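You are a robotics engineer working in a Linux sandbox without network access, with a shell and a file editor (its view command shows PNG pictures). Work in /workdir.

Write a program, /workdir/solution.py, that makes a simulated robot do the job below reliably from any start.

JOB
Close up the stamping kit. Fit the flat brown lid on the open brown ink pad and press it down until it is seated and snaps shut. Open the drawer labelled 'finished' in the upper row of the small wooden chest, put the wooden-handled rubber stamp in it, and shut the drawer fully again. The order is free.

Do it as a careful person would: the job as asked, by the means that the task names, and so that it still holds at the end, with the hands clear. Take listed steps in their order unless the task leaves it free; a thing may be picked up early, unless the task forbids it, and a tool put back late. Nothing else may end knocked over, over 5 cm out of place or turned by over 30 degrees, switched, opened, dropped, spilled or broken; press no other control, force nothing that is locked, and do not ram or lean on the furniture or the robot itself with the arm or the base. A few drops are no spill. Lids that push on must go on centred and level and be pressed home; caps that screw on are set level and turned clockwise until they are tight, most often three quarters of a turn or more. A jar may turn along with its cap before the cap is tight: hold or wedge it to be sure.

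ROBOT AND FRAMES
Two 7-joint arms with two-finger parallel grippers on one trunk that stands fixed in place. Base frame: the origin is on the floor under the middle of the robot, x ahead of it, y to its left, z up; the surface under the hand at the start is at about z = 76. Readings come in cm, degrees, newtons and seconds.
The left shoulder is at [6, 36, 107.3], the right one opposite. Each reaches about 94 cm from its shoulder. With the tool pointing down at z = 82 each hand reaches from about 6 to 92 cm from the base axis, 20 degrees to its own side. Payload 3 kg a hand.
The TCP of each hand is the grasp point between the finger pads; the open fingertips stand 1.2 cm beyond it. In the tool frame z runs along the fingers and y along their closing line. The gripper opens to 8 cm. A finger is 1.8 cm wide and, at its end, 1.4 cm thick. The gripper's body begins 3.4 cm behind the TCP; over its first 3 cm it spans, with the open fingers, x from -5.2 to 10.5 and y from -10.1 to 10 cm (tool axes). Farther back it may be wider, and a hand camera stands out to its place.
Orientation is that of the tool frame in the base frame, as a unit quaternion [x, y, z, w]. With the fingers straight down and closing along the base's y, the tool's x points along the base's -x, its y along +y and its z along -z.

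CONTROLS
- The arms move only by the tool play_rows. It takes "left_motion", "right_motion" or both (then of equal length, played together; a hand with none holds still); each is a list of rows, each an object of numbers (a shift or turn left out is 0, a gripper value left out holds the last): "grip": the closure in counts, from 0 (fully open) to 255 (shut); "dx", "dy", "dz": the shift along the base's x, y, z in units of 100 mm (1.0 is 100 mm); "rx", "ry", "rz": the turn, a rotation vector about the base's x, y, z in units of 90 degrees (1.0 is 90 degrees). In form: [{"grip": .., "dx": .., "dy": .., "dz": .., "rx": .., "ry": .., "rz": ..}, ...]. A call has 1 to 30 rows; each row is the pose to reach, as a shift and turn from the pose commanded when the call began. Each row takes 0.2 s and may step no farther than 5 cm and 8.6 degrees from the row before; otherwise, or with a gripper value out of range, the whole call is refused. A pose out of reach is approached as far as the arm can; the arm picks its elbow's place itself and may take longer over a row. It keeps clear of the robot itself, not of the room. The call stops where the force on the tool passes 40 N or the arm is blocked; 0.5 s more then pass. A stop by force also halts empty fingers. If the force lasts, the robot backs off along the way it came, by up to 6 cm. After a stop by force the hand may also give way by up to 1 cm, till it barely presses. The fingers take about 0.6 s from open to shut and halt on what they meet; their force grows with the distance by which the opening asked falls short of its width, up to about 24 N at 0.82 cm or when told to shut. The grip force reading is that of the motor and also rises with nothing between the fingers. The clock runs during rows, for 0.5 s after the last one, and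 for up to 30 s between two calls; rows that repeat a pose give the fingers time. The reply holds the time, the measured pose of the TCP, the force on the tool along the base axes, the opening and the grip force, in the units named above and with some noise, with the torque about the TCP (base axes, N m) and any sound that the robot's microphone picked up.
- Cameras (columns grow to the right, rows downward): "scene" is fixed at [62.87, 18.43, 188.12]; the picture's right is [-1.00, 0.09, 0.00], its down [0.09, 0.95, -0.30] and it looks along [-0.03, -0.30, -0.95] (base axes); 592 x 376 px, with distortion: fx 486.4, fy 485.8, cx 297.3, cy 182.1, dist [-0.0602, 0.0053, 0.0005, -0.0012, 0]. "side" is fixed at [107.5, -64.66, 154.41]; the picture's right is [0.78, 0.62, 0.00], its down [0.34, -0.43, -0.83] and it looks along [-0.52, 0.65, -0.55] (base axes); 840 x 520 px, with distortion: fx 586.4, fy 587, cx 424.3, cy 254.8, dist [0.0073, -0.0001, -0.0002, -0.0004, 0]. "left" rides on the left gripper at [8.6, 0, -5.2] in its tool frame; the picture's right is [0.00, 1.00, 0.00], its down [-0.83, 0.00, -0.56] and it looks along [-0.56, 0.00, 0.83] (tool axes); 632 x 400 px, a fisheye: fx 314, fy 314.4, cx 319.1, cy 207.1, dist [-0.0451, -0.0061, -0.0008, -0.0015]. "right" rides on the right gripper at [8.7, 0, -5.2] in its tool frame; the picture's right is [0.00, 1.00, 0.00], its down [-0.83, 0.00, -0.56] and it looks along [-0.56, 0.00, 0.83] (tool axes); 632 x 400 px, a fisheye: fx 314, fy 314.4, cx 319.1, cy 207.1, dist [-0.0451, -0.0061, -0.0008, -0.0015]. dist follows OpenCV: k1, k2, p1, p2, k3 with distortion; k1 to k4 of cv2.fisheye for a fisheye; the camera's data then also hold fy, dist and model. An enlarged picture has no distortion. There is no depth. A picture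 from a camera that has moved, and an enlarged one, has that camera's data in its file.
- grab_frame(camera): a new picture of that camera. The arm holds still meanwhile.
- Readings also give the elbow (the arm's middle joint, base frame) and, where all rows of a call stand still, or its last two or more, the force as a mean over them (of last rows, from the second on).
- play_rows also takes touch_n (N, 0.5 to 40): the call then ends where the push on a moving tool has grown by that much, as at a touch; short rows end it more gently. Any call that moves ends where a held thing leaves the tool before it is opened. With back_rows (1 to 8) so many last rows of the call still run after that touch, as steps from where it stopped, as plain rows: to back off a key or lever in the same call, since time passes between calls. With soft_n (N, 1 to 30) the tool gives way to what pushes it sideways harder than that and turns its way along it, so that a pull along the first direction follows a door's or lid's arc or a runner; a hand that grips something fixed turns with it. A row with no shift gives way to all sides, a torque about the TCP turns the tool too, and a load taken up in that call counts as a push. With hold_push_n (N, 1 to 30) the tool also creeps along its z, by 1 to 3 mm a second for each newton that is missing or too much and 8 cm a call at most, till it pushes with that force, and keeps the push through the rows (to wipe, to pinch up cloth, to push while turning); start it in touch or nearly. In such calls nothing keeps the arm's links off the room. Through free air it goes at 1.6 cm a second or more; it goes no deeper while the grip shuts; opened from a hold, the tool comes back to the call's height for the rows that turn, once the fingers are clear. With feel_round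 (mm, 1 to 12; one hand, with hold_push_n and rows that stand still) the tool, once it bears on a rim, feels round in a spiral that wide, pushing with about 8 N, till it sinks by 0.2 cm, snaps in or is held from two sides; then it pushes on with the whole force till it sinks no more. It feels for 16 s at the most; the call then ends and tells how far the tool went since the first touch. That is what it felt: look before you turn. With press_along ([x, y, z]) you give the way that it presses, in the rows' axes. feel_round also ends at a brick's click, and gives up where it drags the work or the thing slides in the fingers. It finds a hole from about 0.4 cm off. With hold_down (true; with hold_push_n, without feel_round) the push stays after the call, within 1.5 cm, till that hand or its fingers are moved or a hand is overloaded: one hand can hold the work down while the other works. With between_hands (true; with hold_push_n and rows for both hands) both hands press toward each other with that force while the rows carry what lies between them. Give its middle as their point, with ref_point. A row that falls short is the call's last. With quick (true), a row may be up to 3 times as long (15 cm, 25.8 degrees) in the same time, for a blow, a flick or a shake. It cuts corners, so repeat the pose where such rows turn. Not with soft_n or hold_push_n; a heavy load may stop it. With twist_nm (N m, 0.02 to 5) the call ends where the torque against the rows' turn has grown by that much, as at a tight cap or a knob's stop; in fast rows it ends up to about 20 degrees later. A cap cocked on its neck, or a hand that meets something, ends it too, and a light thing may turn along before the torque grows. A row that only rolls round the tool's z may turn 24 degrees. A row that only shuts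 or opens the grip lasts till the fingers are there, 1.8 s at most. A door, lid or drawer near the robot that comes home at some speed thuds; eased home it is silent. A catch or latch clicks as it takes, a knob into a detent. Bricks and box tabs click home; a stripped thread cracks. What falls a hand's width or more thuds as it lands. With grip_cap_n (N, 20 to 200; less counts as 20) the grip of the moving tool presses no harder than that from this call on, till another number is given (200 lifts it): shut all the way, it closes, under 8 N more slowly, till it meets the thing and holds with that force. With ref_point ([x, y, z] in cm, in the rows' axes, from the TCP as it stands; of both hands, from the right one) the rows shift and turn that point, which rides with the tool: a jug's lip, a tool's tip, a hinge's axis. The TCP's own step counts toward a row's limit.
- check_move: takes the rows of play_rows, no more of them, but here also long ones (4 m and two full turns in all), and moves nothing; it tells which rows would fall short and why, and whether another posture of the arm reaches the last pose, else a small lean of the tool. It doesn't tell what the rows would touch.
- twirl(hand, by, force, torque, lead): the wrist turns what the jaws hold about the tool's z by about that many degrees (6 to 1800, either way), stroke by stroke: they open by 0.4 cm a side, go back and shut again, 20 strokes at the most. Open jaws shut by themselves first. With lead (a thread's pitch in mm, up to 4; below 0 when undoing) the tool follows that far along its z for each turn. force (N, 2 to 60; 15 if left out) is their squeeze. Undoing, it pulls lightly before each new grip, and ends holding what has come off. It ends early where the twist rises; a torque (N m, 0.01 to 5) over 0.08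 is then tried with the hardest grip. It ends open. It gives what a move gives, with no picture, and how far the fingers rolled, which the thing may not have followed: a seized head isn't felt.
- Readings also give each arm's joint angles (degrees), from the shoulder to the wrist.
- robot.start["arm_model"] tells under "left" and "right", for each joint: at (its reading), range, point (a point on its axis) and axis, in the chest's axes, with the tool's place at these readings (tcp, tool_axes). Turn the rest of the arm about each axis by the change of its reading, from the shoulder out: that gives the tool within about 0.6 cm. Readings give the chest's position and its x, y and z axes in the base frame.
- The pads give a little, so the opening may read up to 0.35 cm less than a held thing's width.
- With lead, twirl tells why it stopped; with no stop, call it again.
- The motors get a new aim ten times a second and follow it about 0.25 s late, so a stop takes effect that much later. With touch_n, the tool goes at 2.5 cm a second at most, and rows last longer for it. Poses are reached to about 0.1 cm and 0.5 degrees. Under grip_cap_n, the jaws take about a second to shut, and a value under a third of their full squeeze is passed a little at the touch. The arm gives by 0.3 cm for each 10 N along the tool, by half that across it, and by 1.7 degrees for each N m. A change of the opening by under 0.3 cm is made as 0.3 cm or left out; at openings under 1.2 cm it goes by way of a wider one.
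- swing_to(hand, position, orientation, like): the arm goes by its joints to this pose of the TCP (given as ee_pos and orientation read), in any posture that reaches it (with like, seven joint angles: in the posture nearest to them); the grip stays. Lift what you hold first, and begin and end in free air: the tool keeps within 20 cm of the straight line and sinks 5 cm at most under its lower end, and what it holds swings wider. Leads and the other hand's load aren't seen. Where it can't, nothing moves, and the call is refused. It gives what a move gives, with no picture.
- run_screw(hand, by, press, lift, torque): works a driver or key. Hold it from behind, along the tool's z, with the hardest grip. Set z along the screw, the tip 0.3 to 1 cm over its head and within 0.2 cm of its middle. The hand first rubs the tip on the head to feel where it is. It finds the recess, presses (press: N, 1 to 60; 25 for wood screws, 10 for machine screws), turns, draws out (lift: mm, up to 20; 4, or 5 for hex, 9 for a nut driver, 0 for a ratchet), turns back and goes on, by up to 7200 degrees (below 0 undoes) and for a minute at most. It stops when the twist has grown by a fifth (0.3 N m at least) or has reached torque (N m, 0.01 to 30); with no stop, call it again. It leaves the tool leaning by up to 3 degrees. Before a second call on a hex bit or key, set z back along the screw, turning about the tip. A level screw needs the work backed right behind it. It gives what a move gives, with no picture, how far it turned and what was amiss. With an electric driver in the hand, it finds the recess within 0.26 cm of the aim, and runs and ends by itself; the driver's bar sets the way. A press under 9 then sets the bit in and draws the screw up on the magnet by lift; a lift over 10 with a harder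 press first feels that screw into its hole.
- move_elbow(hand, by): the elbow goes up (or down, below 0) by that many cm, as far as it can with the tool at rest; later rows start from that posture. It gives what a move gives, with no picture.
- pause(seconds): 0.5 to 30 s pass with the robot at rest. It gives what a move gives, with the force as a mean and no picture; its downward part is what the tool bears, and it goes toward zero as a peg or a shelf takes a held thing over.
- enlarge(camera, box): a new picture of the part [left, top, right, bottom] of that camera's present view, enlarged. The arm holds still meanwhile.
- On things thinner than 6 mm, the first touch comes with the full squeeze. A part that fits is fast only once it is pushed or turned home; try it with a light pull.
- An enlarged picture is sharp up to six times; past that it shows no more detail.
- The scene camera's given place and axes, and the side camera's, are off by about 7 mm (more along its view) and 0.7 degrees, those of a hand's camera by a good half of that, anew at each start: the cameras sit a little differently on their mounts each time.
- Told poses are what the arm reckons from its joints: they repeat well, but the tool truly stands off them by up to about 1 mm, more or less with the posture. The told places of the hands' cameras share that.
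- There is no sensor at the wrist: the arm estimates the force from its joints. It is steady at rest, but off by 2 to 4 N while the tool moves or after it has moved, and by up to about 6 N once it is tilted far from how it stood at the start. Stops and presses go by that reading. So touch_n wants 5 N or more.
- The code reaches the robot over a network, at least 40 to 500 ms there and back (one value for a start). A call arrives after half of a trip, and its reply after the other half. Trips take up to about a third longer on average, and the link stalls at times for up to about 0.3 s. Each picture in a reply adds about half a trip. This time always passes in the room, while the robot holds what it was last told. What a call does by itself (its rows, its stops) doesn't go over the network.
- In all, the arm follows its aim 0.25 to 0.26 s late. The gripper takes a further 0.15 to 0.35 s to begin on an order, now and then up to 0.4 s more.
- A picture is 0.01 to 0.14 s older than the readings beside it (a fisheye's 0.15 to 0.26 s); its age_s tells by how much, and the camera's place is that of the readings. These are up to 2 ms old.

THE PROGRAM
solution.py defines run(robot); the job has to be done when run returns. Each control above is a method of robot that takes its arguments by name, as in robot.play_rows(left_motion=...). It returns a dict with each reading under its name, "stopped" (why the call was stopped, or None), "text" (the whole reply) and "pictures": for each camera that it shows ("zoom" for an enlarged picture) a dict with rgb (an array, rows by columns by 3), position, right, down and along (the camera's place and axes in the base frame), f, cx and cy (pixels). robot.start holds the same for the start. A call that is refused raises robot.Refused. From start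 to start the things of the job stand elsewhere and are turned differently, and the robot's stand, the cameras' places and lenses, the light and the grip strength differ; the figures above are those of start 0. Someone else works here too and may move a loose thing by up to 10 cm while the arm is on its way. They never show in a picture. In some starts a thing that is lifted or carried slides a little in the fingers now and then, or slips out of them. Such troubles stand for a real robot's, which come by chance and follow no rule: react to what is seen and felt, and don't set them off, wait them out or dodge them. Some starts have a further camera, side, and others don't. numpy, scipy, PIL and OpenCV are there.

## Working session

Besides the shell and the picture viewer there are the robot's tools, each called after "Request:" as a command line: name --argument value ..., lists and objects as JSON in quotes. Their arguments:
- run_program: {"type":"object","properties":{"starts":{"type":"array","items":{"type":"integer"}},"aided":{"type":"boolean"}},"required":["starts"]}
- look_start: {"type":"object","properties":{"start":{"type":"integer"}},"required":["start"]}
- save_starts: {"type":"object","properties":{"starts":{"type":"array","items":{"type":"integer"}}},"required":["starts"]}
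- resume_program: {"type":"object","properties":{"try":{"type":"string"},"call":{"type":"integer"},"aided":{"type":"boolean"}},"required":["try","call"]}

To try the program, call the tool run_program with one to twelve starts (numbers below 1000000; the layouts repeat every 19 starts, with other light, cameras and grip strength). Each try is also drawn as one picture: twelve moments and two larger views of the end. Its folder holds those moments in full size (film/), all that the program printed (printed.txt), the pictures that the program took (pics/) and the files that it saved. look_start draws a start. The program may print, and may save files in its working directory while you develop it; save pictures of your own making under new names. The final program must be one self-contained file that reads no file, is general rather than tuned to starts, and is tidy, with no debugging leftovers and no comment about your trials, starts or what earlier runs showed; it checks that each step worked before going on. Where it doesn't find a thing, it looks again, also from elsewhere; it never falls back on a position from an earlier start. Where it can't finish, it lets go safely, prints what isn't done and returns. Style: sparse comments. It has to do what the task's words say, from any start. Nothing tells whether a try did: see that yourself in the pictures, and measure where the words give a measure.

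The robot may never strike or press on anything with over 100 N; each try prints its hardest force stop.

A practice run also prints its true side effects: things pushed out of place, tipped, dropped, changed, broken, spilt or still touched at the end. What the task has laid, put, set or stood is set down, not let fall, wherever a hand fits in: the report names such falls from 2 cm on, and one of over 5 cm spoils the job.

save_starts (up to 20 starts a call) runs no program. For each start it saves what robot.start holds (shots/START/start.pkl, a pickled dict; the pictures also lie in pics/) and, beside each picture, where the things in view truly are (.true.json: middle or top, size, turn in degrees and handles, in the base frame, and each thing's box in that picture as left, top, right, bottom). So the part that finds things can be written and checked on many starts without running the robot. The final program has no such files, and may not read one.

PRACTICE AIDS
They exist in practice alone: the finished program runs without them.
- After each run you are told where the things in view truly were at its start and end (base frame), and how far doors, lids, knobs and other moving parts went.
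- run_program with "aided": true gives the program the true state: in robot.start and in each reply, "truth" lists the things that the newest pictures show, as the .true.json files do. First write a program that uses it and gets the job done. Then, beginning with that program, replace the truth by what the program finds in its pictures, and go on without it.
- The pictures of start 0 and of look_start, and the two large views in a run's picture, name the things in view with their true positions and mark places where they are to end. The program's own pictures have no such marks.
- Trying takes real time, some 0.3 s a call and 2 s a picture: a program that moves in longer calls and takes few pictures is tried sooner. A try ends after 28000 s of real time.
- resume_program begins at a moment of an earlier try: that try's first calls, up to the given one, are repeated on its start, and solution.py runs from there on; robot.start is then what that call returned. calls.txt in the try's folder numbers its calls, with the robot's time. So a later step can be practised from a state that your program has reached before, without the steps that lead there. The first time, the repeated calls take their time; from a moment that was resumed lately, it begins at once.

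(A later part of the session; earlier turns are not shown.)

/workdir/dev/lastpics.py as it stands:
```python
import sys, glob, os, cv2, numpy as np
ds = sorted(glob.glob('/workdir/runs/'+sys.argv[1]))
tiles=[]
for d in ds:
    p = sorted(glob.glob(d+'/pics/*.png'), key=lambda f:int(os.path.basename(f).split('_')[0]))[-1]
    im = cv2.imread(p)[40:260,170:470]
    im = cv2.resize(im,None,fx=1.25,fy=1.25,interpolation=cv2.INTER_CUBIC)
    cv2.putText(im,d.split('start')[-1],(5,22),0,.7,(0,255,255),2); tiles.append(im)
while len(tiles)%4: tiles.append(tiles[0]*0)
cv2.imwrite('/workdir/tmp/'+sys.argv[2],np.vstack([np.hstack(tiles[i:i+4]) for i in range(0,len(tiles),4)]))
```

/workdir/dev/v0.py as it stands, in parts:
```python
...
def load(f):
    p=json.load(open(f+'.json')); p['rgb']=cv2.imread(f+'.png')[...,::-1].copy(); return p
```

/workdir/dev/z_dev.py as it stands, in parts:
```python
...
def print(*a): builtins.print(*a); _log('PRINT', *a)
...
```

View /workdir/tmp/moved.png

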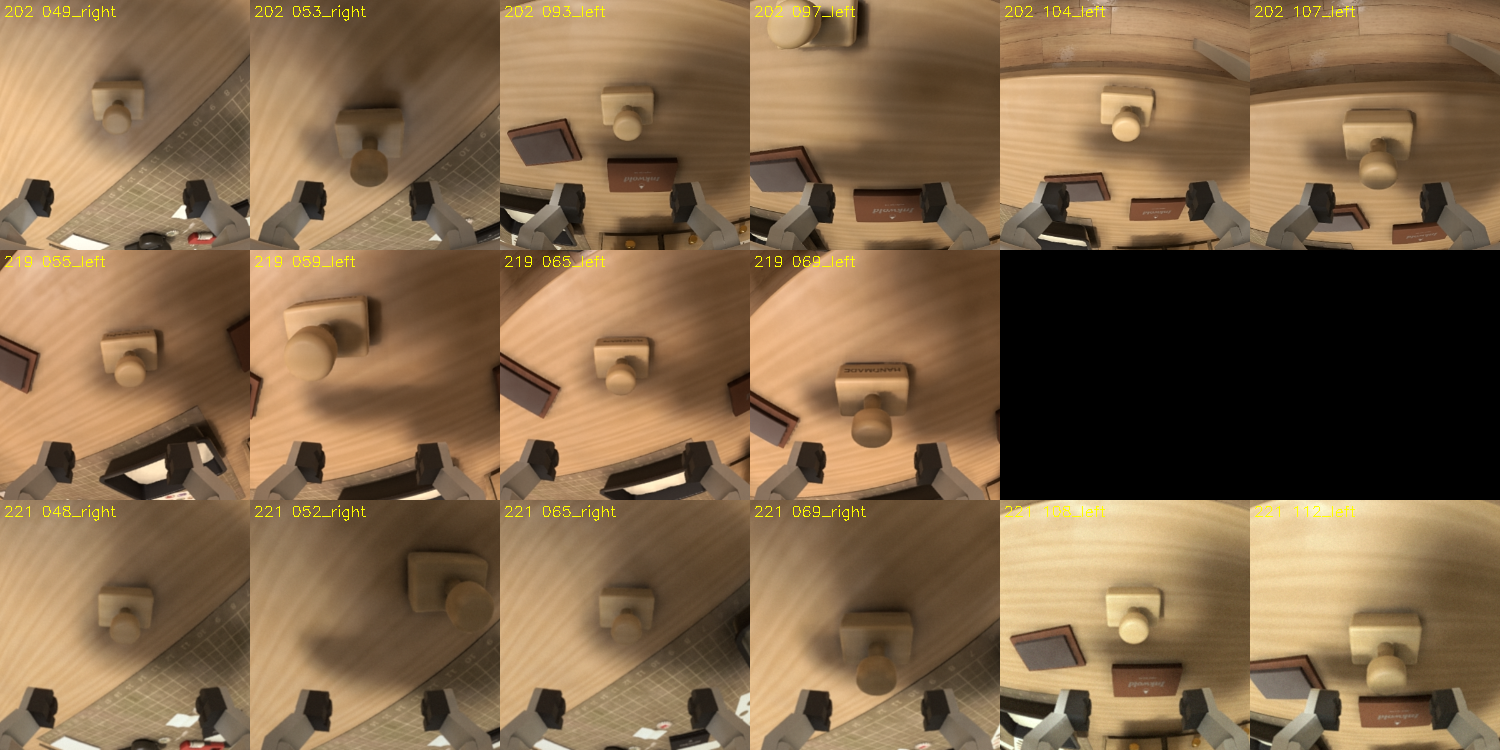

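Request:
run_program --starts '[3001,4107,5213,6319,7425,8531,9637,10743,11849,12955,14061,15167]' --aided false

```text
start 3001: the program ran to its end; ended at 281 s after 132 calls; force stops 0; side effects: none; picture: runs/022_start3001/film.png
truly, at the start (base frame, cm): dye ink pad middle [56.1, 7.7, 76.6], turned -110.0 degrees; finished drawer middle [90.1, 3.7, 89.1], slid to 0.0 (shut 0.0, open 12.0); rubber stamp middle [50.3, -36.9, 78.9], turned -145.0 degrees
truly, at the end (base frame, cm): dye ink pad middle [56.2, 7.7, 76.6], turned -110.0 degrees; finished drawer middle [90.1, 3.7, 89.1], slid to -0.0 (shut 0.0, open 12.0); rubber stamp middle [89.2, 3.8, 90.1], turned -90.0 degrees
truly, parts that move: finished drawer slides from 0 (shut) to 120 (open) mm: 0 at the start, 0 to 116.7 on the way, -0 at the end; magnets drawer slides from 0 (shut) to 120 (open) mm: 0 at the start, 0 to 0 on the way, 0 at the end; circles drawer slides from 0 (shut) to 120 (open) mm: 0 at the start, 0 to 0 on the way, 0 at the end; domes drawer slides from 0 (shut) to 120 (open) mm: 0 at the start, 0 to 0 on the way, 0 at the end; rings drawer slides from 0 (shut) to 120 (open) mm: 0 at the start, 0 to 0 on the way, 0 at the end; caps drawer slides from 0 (shut) to 120 (open) mm: 0 at the start, 0 to 0 on the way, 0 at the end

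start 4107: the program ran to its end; ended at 279 s after 120 calls; force stops 0; side effects: none; picture: runs/022_start4107/film.png
truly, at the start (base frame, cm): dye ink pad middle [43.9, -21.3, 76.6], turned -81.0 degrees; finished drawer middle [80.1, 13.7, 89.1], slid to 0.0 (shut 0.0, open 12.0); rubber stamp middle [44.9, -3.8, 78.9], turned -95.0 degrees
truly, at the end (base frame, cm): dye ink pad middle [44.0, -21.4, 76.6], turned -81.0 degrees; finished drawer middle [80.1, 13.7, 89.1], slid to -0.0 (shut 0.0, open 12.0); rubber stamp middle [80.8, 13.7, 88.9], turned 90.0 degrees
truly, parts that move: finished drawer slides from 0 (shut) to 120 (open) mm: 0 at the start, 0 to 117 on the way, -0 at the end; circles drawer slides from 0 (shut) to 120 (open) mm: 0 at the start, 0 to 0 on the way, 0 at the end; rings drawer slides from 0 (shut) to 120 (open) mm: 0 at the start, 0 to 0.1 on the way, 0.1 at the end; magnets drawer slides from 0 (shut) to 120 (open) mm: 0 at the start, 0 to 0 on the way, 0 at the end; domes drawer slides from 0 (shut) to 120 (open) mm: 0 at the start, 0 to 0 on the way, 0 at the end; caps drawer slides from 0 (shut) to 120 (open) mm: 0 at the start, 0 to 0.1 on the way, 0.1 at the end
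putting the stamp in the drawer: the stamp slipped out of the fingers

start 5213: the program ran to its end; ended at 242 s after 100 calls; force stops 0; side effects: none; picture: runs/022_start5213/film.png
truly, at the start (base frame, cm): dye ink pad middle [55.8, -8.9, 76.6], turned 116.0 degrees; finished drawer middle [90.1, 3.7, 89.1], slid to 0.0 (shut 0.0, open 12.0); rubber stamp middle [44.6, -25.8, 78.9], turned 158.0 degrees
truly, at the end (base frame, cm): dye ink pad middle [55.8, -9.0, 76.6], turned 116.0 degrees; finished drawer middle [90.2, 3.7, 89.1], slid to -0.0 (shut 0.0, open 12.0); rubber stamp middle [89.4, 3.7, 90.1], turned -91.0 degrees
truly, parts that move: finished drawer slides from 0 (shut) to 120 (open) mm: 0 at the start, 0 to 116.1 on the way, -0 at the end; magnets drawer slides from 0 (shut) to 120 (open) mm: 0 at the start, 0 to 0 on the way, 0 at the end; circles drawer slides from 0 (shut) to 120 (open) mm: 0 at the start, 0 to 0 on the way, 0 at the end; domes drawer slides from 0 (shut) to 120 (open) mm: 0 at the start, 0 to 0 on the way, 0 at the end; rings drawer slides from 0 (shut) to 120 (open) mm: 0 at the start, 0 to 0 on the way, 0 at the end; caps drawer slides from 0 (shut) to 120 (open) mm: 0 at the start, 0 to 0 on the way, 0 at the end

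start 6319: the program ran to its end; ended at 228 s after 100 calls; force stops 0; side effects: none; picture: runs/022_start6319/film.png
truly, at the start (base frame, cm): dye ink pad middle [36.0, 1.6, 76.6], turned 167.0 degrees; finished drawer middle [80.1, 8.7, 89.1], slid to 0.0 (shut 0.0, open 12.0); rubber stamp middle [39.9, -14.6, 78.9], turned -1.0 degrees; finished drawer tray top [81.4, 8.7, 87.1], turned -90.0 degrees
truly, at the end (base frame, cm): dye ink pad middle [36.0, 1.6, 76.6], turned 167.0 degrees; finished drawer middle [80.2, 8.6, 89.1], slid to -0.0 (shut 0.0, open 12.0); rubber stamp middle [79.0, 8.6, 90.1], turned 92.0 degrees
truly, parts that move: finished drawer slides from 0 (shut) to 120 (open) mm: 0 at the start, 0 to 116.4 on the way, -0 at the end; circles drawer slides from 0 (shut) to 120 (open) mm: 0 at the start, 0 to 0 on the way, 0 at the end; rings drawer slides from 0 (shut) to 120 (open) mm: 0 at the start, 0 to 0.2 on the way, 0.2 at the end; magnets drawer slides from 0 (shut) to 120 (open) mm: 0 at the start, 0 to 0 on the way, 0 at the end; domes drawer slides from 0 (shut) to 120 (open) mm: 0 at the start, 0 to 0 on the way, 0 at the end; caps drawer slides from 0 (shut) to 120 (open) mm: 0 at the start, 0 to 0.1 on the way, 0.1 at the end

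start 7425: the program ran to its end; ended at 241 s after 101 calls; force stops 0; side effects: none; picture: runs/022_start7425/film.png
truly, at the start (base frame, cm): dye ink pad middle [47.1, -8.1, 76.6], turned 26.0 degrees; finished drawer middle [80.1, 3.7, 89.1], slid to 0.0 (shut 0.0, open 12.0); rubber stamp middle [46.9, -21.1, 78.9], turned -87.0 degrees
truly, at the end (base frame, cm): dye ink pad middle [47.2, -8.1, 76.6], turned 26.0 degrees; finished drawer middle [80.1, 3.7, 89.1], slid to -0.0 (shut 0.0, open 12.0); rubber stamp middle [79.1, 3.8, 90.1], turned -90.0 degrees
truly, parts that move: finished drawer slides from 0 (shut) to 120 (open) mm: 0 at the start, 0 to 116.5 on the way, -0 at the end; circles drawer slides from 0 (shut) to 120 (open) mm: 0 at the start, 0 to 0.1 on the way, 0.1 at the end; rings drawer slides from 0 (shut) to 120 (open) mm: 0 at the start, 0 to 0.1 on the way, 0.1 at the end; magnets drawer slides from 0 (shut) to 120 (open) mm: 0 at the start, 0 to 0 on the way, 0 at the end; domes drawer slides from 0 (shut) to 120 (open) mm: 0 at the start, 0 to 0 on the way, 0 at the end; caps drawer slides from 0 (shut) to 120 (open) mm: 0 at the start, 0 to 0 on the way, 0 at the end

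start 8531: the program ran to its end; ended at 295 s after 134 calls; force stops 0; side effects: none; picture: runs/022_start8531/film.png
truly, at the start (base frame, cm): dye ink pad middle [50.0, -25.1, 76.6], turned 4.0 degrees; finished drawer middle [90.1, 3.7, 89.1], slid to 0.0 (shut 0.0, open 12.0); rubber stamp middle [50.4, -34.9, 78.9], turned 161.0 degrees
truly, at the end (base frame, cm): dye ink pad middle [50.1, -25.1, 76.6], turned 4.0 degrees; finished drawer middle [90.1, 3.7, 89.1], slid to -0.0 (shut 0.0, open 12.0); rubber stamp middle [89.1, 3.8, 90.1], turned 90.0 degrees
truly, parts that move: finished drawer slides from 0 (shut) to 120 (open) mm: 0 at the start, 0 to 117.2 on the way, -0 at the end; magnets drawer slides from 0 (shut) to 120 (open) mm: 0 at the start, 0 to 0.1 on the way, 0.1 at the end; circles drawer slides from 0 (shut) to 120 (open) mm: 0 at the start, 0 to 0 on the way, 0 at the end; domes drawer slides from 0 (shut) to 120 (open) mm: 0 at the start, 0 to 0 on the way, 0 at the end; rings drawer slides from 0 (shut) to 120 (open) mm: 0 at the start, 0 to 0 on the way, 0 at the end; caps drawer slides from 0 (shut) to 120 (open) mm: 0 at the start, 0 to 0 on the way, 0 at the end

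start 9637: the program ran to its end; ended at 213 s after 101 calls; force stops 0; side effects: none; picture: runs/022_start9637/film.png
truly, at the start (base frame, cm): dye ink pad middle [46.1, -12.3, 76.6], turned -24.0 degrees; finished drawer middle [85.1, 13.7, 89.1], slid to 0.0 (shut 0.0, open 12.0); rubber stamp middle [50.4, -24.6, 78.9], turned -127.0 degrees
truly, at the end (base frame, cm): dye ink pad middle [46.1, -12.3, 76.6], turned -24.0 degrees; finished drawer middle [85.1, 13.7, 89.1], slid to -0.0 (shut 0.0, open 12.0); rubber stamp middle [84.2, 13.7, 90.1], turned -90.0 degrees
truly, parts that move: finished drawer slides from 0 (shut) to 120 (open) mm: 0 at the start, 0 to 117.2 on the way, -0 at the end; circles drawer slides from 0 (shut) to 120 (open) mm: 0 at the start, 0 to 0 on the way, 0 at the end; magnets drawer slides from 0 (shut) to 120 (open) mm: 0 at the start, 0 to 0.1 on the way, 0.1 at the end; domes drawer slides from 0 (shut) to 120 (open) mm: 0 at the start, 0 to 0 on the way, 0 at the end; rings drawer slides from 0 (shut) to 120 (open) mm: 0 at the start, 0 to 0.1 on the way, 0 at the end; caps drawer slides from 0 (shut) to 120 (open) mm: 0 at the start, 0 to 0.2 on the way, 0.1 at the end

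start 10743: the program ran to its end; ended at 228 s after 104 calls; force stops 0; side effects: none; picture: runs/022_start10743/film.png
truly, at the start (base frame, cm): dye ink pad middle [47.1, -14.4, 76.6], turned -140.0 degrees; finished drawer middle [85.1, 3.7, 89.1], slid to 0.0 (shut 0.0, open 12.0); rubber stamp middle [57.2, -6.6, 78.9], turned 114.0 degrees
truly, at the end (base frame, cm): dye ink pad middle [47.2, -14.5, 76.6], turned -140.0 degrees; finished drawer middle [85.1, 3.7, 89.1], slid to -0.0 (shut 0.0, open 12.0); rubber stamp middle [90.9, 2.6, 90.1], turned 92.0 degrees
truly, parts that move: finished drawer slides from 0 (shut) to 120 (open) mm: 0 at the start, 0 to 117.2 on the way, -0 at the end; circles drawer slides from 0 (shut) to 120 (open) mm: 0 at the start, 0 to 0 on the way, 0 at the end; rings drawer slides from 0 (shut) to 120 (open) mm: 0 at the start, 0 to 0 on the way, 0 at the end; magnets drawer slides from 0 (shut) to 120 (open) mm: 0 at the start, 0 to 0 on the way, 0 at the end; domes drawer slides from 0 (shut) to 120 (open) mm: 0 at the start, 0 to 0 on the way, 0 at the end; caps drawer slides from 0 (shut) to 120 (open) mm: 0 at the start, 0 to 0.1 on the way, 0.1 at the end

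start 11849: the program ran to its end; ended at 268 s after 133 calls; force stops 0; side effects: none; picture: runs/022_start11849/film.png
truly, at the start (base frame, cm): dye ink pad middle [54.8, -8.1, 76.6], turned -79.0 degrees; finished drawer middle [85.1, 3.7, 89.1], slid to 0.0 (shut 0.0, open 12.0); rubber stamp middle [56.5, -38.0, 78.9], turned 39.0 degrees
truly, at the end (base frame, cm): dye ink pad middle [54.9, -8.1, 76.6], turned -79.0 degrees; finished drawer middle [85.1, 3.7, 89.1], slid to -0.0 (shut 0.0, open 12.0); rubber stamp middle [90.8, 5.9, 90.1], turned 88.0 degrees
truly, parts that move: finished drawer slides from 0 (shut) to 120 (open) mm: 0 at the start, 0 to 117.1 on the way, -0 at the end; circles drawer slides from 0 (shut) to 120 (open) mm: 0 at the start, 0 to 0 on the way, 0 at the end; rings drawer slides from 0 (shut) to 120 (open) mm: 0 at the start, 0 to 0 on the way, 0 at the end; magnets drawer slides from 0 (shut) to 120 (open) mm: 0 at the start, 0 to 0 on the way, 0 at the end; domes drawer slides from 0 (shut) to 120 (open) mm: 0 at the start, 0 to 0 on the way, 0 at the end; caps drawer slides from 0 (shut) to 120 (open) mm: 0 at the start, 0 to 0.1 on the way, 0.1 at the end; punch lever turns from 0 (shut) to 14 (open) degrees: -0 at the start, -0 to -0 on the way, -0 at the end; lighter safety switch slides from 0 (shut) to 5 (open) mm: 0 at the start, 0 to 0 on the way, 0 at the end

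start 12955: the program ran to its end; ended at 308 s after 131 calls; force stops 0; side effects: none; picture: runs/022_start12955/film.png
truly, at the start (base frame, cm): dye ink pad middle [45.7, -23.7, 76.6], turned -177.0 degrees; finished drawer middle [85.1, 8.7, 89.1], slid to 0.0 (shut 0.0, open 12.0); rubber stamp middle [60.1, -36.7, 78.9], turned 75.0 degrees
truly, at the end (base frame, cm): dye ink pad middle [45.7, -23.8, 76.6], turned -177.0 degrees; finished drawer middle [85.0, 8.8, 89.1], slid to -0.0 (shut 0.0, open 12.0); rubber stamp middle [84.1, 8.9, 90.1], turned 90.0 degrees
truly, parts that move: finished drawer slides from 0 (shut) to 120 (open) mm: 0 at the start, 0 to 116.1 on the way, -0 at the end; circles drawer slides from 0 (shut) to 120 (open) mm: 0 at the start, 0 to 0 on the way, 0 at the end; magnets drawer slides from 0 (shut) to 120 (open) mm: 0 at the start, 0 to 0.2 on the way, 0.2 at the end; domes drawer slides from 0 (shut) to 120 (open) mm: 0 at the start, 0 to 0 on the way, 0 at the end; rings drawer slides from 0 (shut) to 120 (open) mm: 0 at the start, 0 to 0 on the way, 0 at the end; caps drawer slides from 0 (shut) to 120 (open) mm: 0 at the start, 0 to 0 on the way, 0 at the end; punch lever turns from 0 (shut) to 14 (open) degrees: -0 at the start, -0 to -0 on the way, -0 at the end; lighter safety switch slides from 0 (shut) to 5 (open) mm: 0 at the start, 0 to 0 on the way, 0 at the end

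start 14061: the program ran to its end; ended at 270 s after 130 calls; force stops 0; side effects: none; picture: runs/022_start14061/film.png
truly, at the start (base frame, cm): dye ink pad middle [49.4, -2.5, 76.6], turned 159.0 degrees; finished drawer middle [90.1, 8.7, 89.1], slid to 0.0 (shut 0.0, open 12.0); rubber stamp middle [65.6, -15.8, 78.9], turned 65.0 degrees
truly, at the end (base frame, cm): dye ink pad middle [49.3, -2.6, 76.6], turned 159.0 degrees; finished drawer middle [90.1, 8.7, 89.1], slid to -0.0 (shut 0.0, open 12.0); rubber stamp middle [89.3, 8.6, 90.1], turned 90.0 degrees
truly, parts that move: finished drawer slides from 0 (shut) to 120 (open) mm: 0 at the start, 0 to 117.3 on the way, -0 at the end; magnets drawer slides from 0 (shut) to 120 (open) mm: 0 at the start, 0 to 0 on the way, 0 at the end; circles drawer slides from 0 (shut) to 120 (open) mm: 0 at the start, 0 to 0 on the way, 0 at the end; domes drawer slides from 0 (shut) to 120 (open) mm: 0 at the start, 0 to 0 on the way, 0 at the end; rings drawer slides from 0 (shut) to 120 (open) mm: 0 at the start, 0 to 0.1 on the way, 0.1 at the end; caps drawer slides from 0 (shut) to 120 (open) mm: 0 at the start, 0 to 0.2 on the way, 0.2 at the end

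start 15167: the program ran to its end; ended at 246 s after 100 calls; force stops 0; side effects: none; picture: runs/022_start15167/film.png
truly, at the start (base frame, cm): dye ink pad middle [41.0, -7.1, 76.6], turned 75.0 degrees; finished drawer middle [80.1, 8.7, 89.1], slid to 0.0 (shut 0.0, open 12.0); rubber stamp middle [40.5, -20.9, 78.9], turned -90.0 degrees; rings drawer middle [80.1, 34.3, 89.1], slid to 0.0 (shut 0.0, open 12.0); circles drawer middle [80.1, 21.5, 89.1], slid to 0.0 (shut 0.0, open 12.0)
truly, at the end (base frame, cm): dye ink pad middle [41.0, -7.1, 76.6], turned 75.0 degrees; finished drawer middle [80.2, 8.7, 89.1], slid to -0.0 (shut 0.0, open 12.0); rubber stamp middle [85.4, 10.7, 90.1], turned -89.0 degrees
truly, parts that move: finished drawer slides from 0 (shut) to 120 (open) mm: 0 at the start, 0 to 117.5 on the way, -0 at the end; rings drawer slides from 0 (shut) to 120 (open) mm: 0 at the start, 0 to 0.1 on the way, 0.1 at the end; circles drawer slides from 0 (shut) to 120 (open) mm: 0 at the start, 0 to 0 on the way, 0 at the end; magnets drawer slides from 0 (shut) to 120 (open) mm: 0 at the start, 0 to 0 on the way, 0 at the end; domes drawer slides from 0 (shut) to 120 (open) mm: 0 at the start, 0 to 0 on the way, 0 at the end; caps drawer slides from 0 (shut) to 120 (open) mm: 0 at the start, 0 to 0.1 on the way, 0.1 at the end
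```

```bash
cd /workdir; python3 dev/lastpics.py '022_*' last022.png; python3 - <<'EOF'
import glob, os, json, cv2, numpy as np
rows=[]
for d in ('022_start10743','022_start11849','022_start15167','022_start4107'):
    ps = sorted(glob.glob(f'runs/{d}/pics/*.png'), key=lambda f:int(os.path.basename(f).split('_')[0]))
    info=[(p,json.load(open(p[:-3]+'json'))) for p in ps]
    k=[i for i,(p,j) in enumerate(info) if abs(j['position'][2]-(87.1+16+5.2))<0.3 and 'zoom' not in p]
    print(d,[os.path.basename(info[i][0]) for i in k], sorted(os.listdir(f'runs/{d}/film')))
    i=k[-1]
    im=cv2.imread(info[i][0])[20:300,176:456]; im=cv2.resize(im,(375,375)); cv2.putText(im,d[9:]+' '+os.path.basename(info[i][0])[:-4],(3,16),0,.5,(0,255,255),1); rows.append(im)
cv2.imwrite('tmp/indrawer.png',np.hstack(rows))
EOF
```

```text
022_start10743 ['073_left.png'] ['00_0s.png', '01_19s.png', '02_34s.png', '03_55s.png', '04_72s.png', '05_86s.png', '06_104s.png', '07_117s.png', '08_143s.png', '09_179s.png', '10_201s.png', '11_228s.png']
022_start11849 ['111_left.png'] ['00_0s.png', '01_19s.png', '02_39s.png', '03_59s.png', '04_77s.png', '05_94s.png', '06_111s.png', '07_139s.png', '08_166s.png', '09_195s.png', '10_233s.png', '11_268s.png']
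022_start15167 ['074_left.png'] ['00_0s.png', '01_21s.png', '02_38s.png', '03_62s.png', '04_74s.png', '05_96s.png', '06_109s.png', '07_134s.png', '08_150s.png', '09_188s.png', '10_210s.png', '11_246s.png']
022_start4107 ['069_left.png', '096_left.png'] ['00_0s.png', '01_20s.png', '02_43s.png', '03_65s.png', '04_86s.png', '05_104s.png', '06_117s.png', '07_143s.png', '08_174s.png', '09_205s.png', '10_244s.png', '11_279s.png']
```

View /workdir/tmp/indrawer.png

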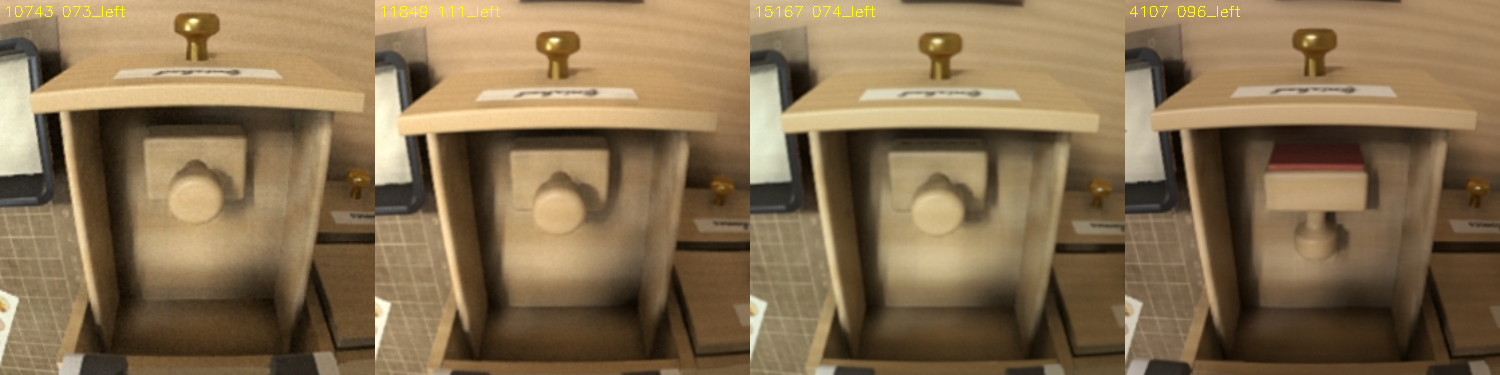

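View /workdir/tmp/last022.png

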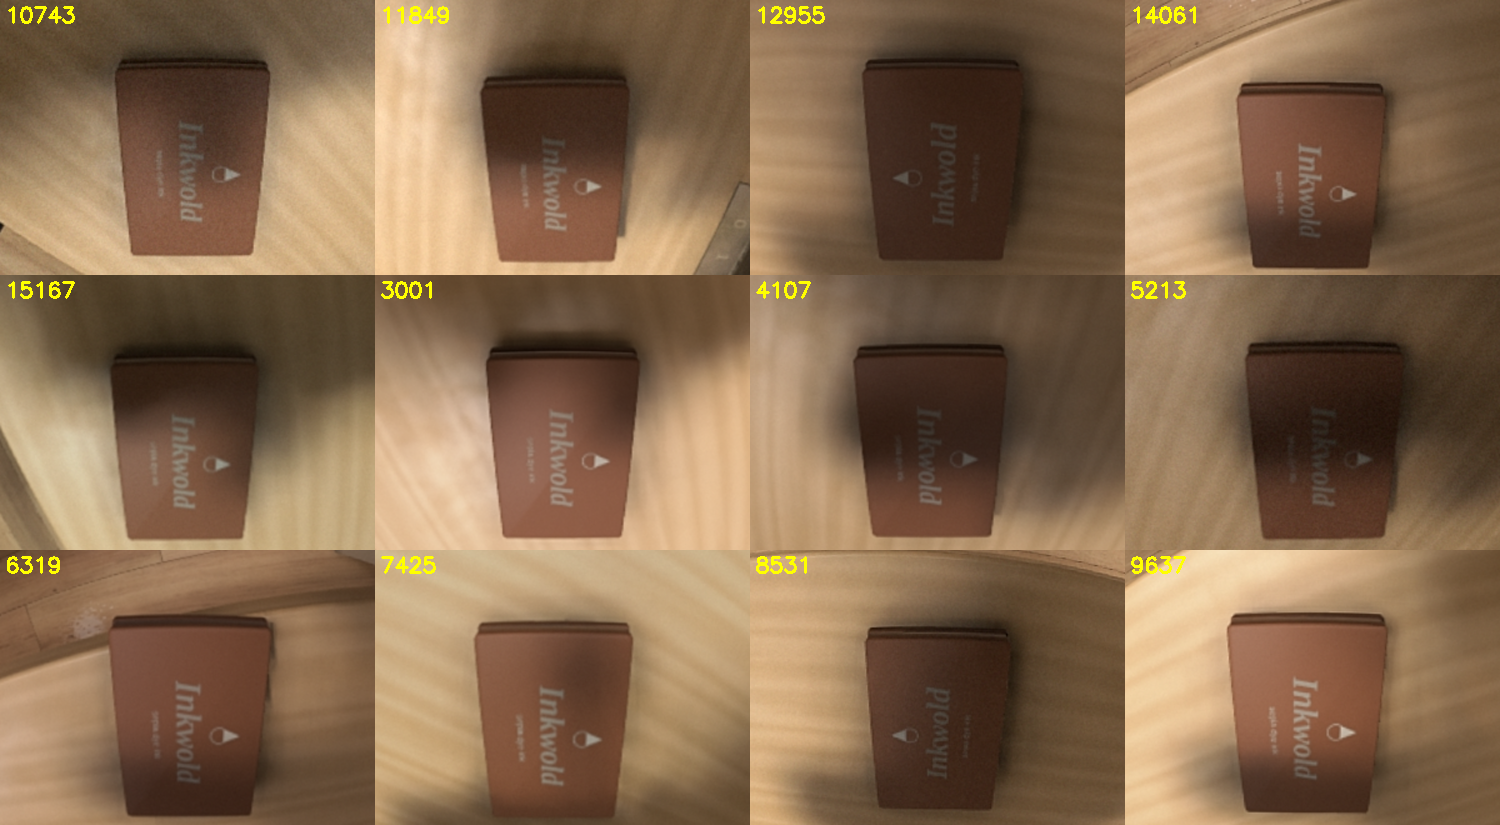

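```bash
cd /workdir; for d in runs/02[012]_*; do cmp -s $d/solution.py solution.py || echo differs $d; done; ls -d runs/02[012]_* | wc -l; grep -H . runs/02[012]_*/printed.txt | sed 's/runs.0.._//; s/.printed.txt//'; grep -c "NOT DONE" runs/02[012]_*/printed.txt | grep -v ':0'; grep -n -E "truth|open\(|pickle|imread|np\.load" solution.py
```

```text
34
start202:putting the stamp in the drawer: the stamp is no longer between the fingers
start204:closing the ink pad: the lid slipped out of the fingers
start205:closing the ink pad: the lid slipped out of the fingers
start210:putting the stamp in the drawer: the stamp slipped out of the fingers
start210:closing the ink pad: the lid slipped out of the fingers
start210:closing the ink pad: the lid slipped out of the fingers
start210:closing the ink pad: the lid slipped out of the fingers
start212:putting the stamp in the drawer: the stamp slipped out of the fingers
start219:putting the stamp in the drawer: the stamp is no longer between the fingers
start221:putting the stamp in the drawer: the stamp is no longer between the fingers
start4107:putting the stamp in the drawer: the stamp slipped out of the fingers
```

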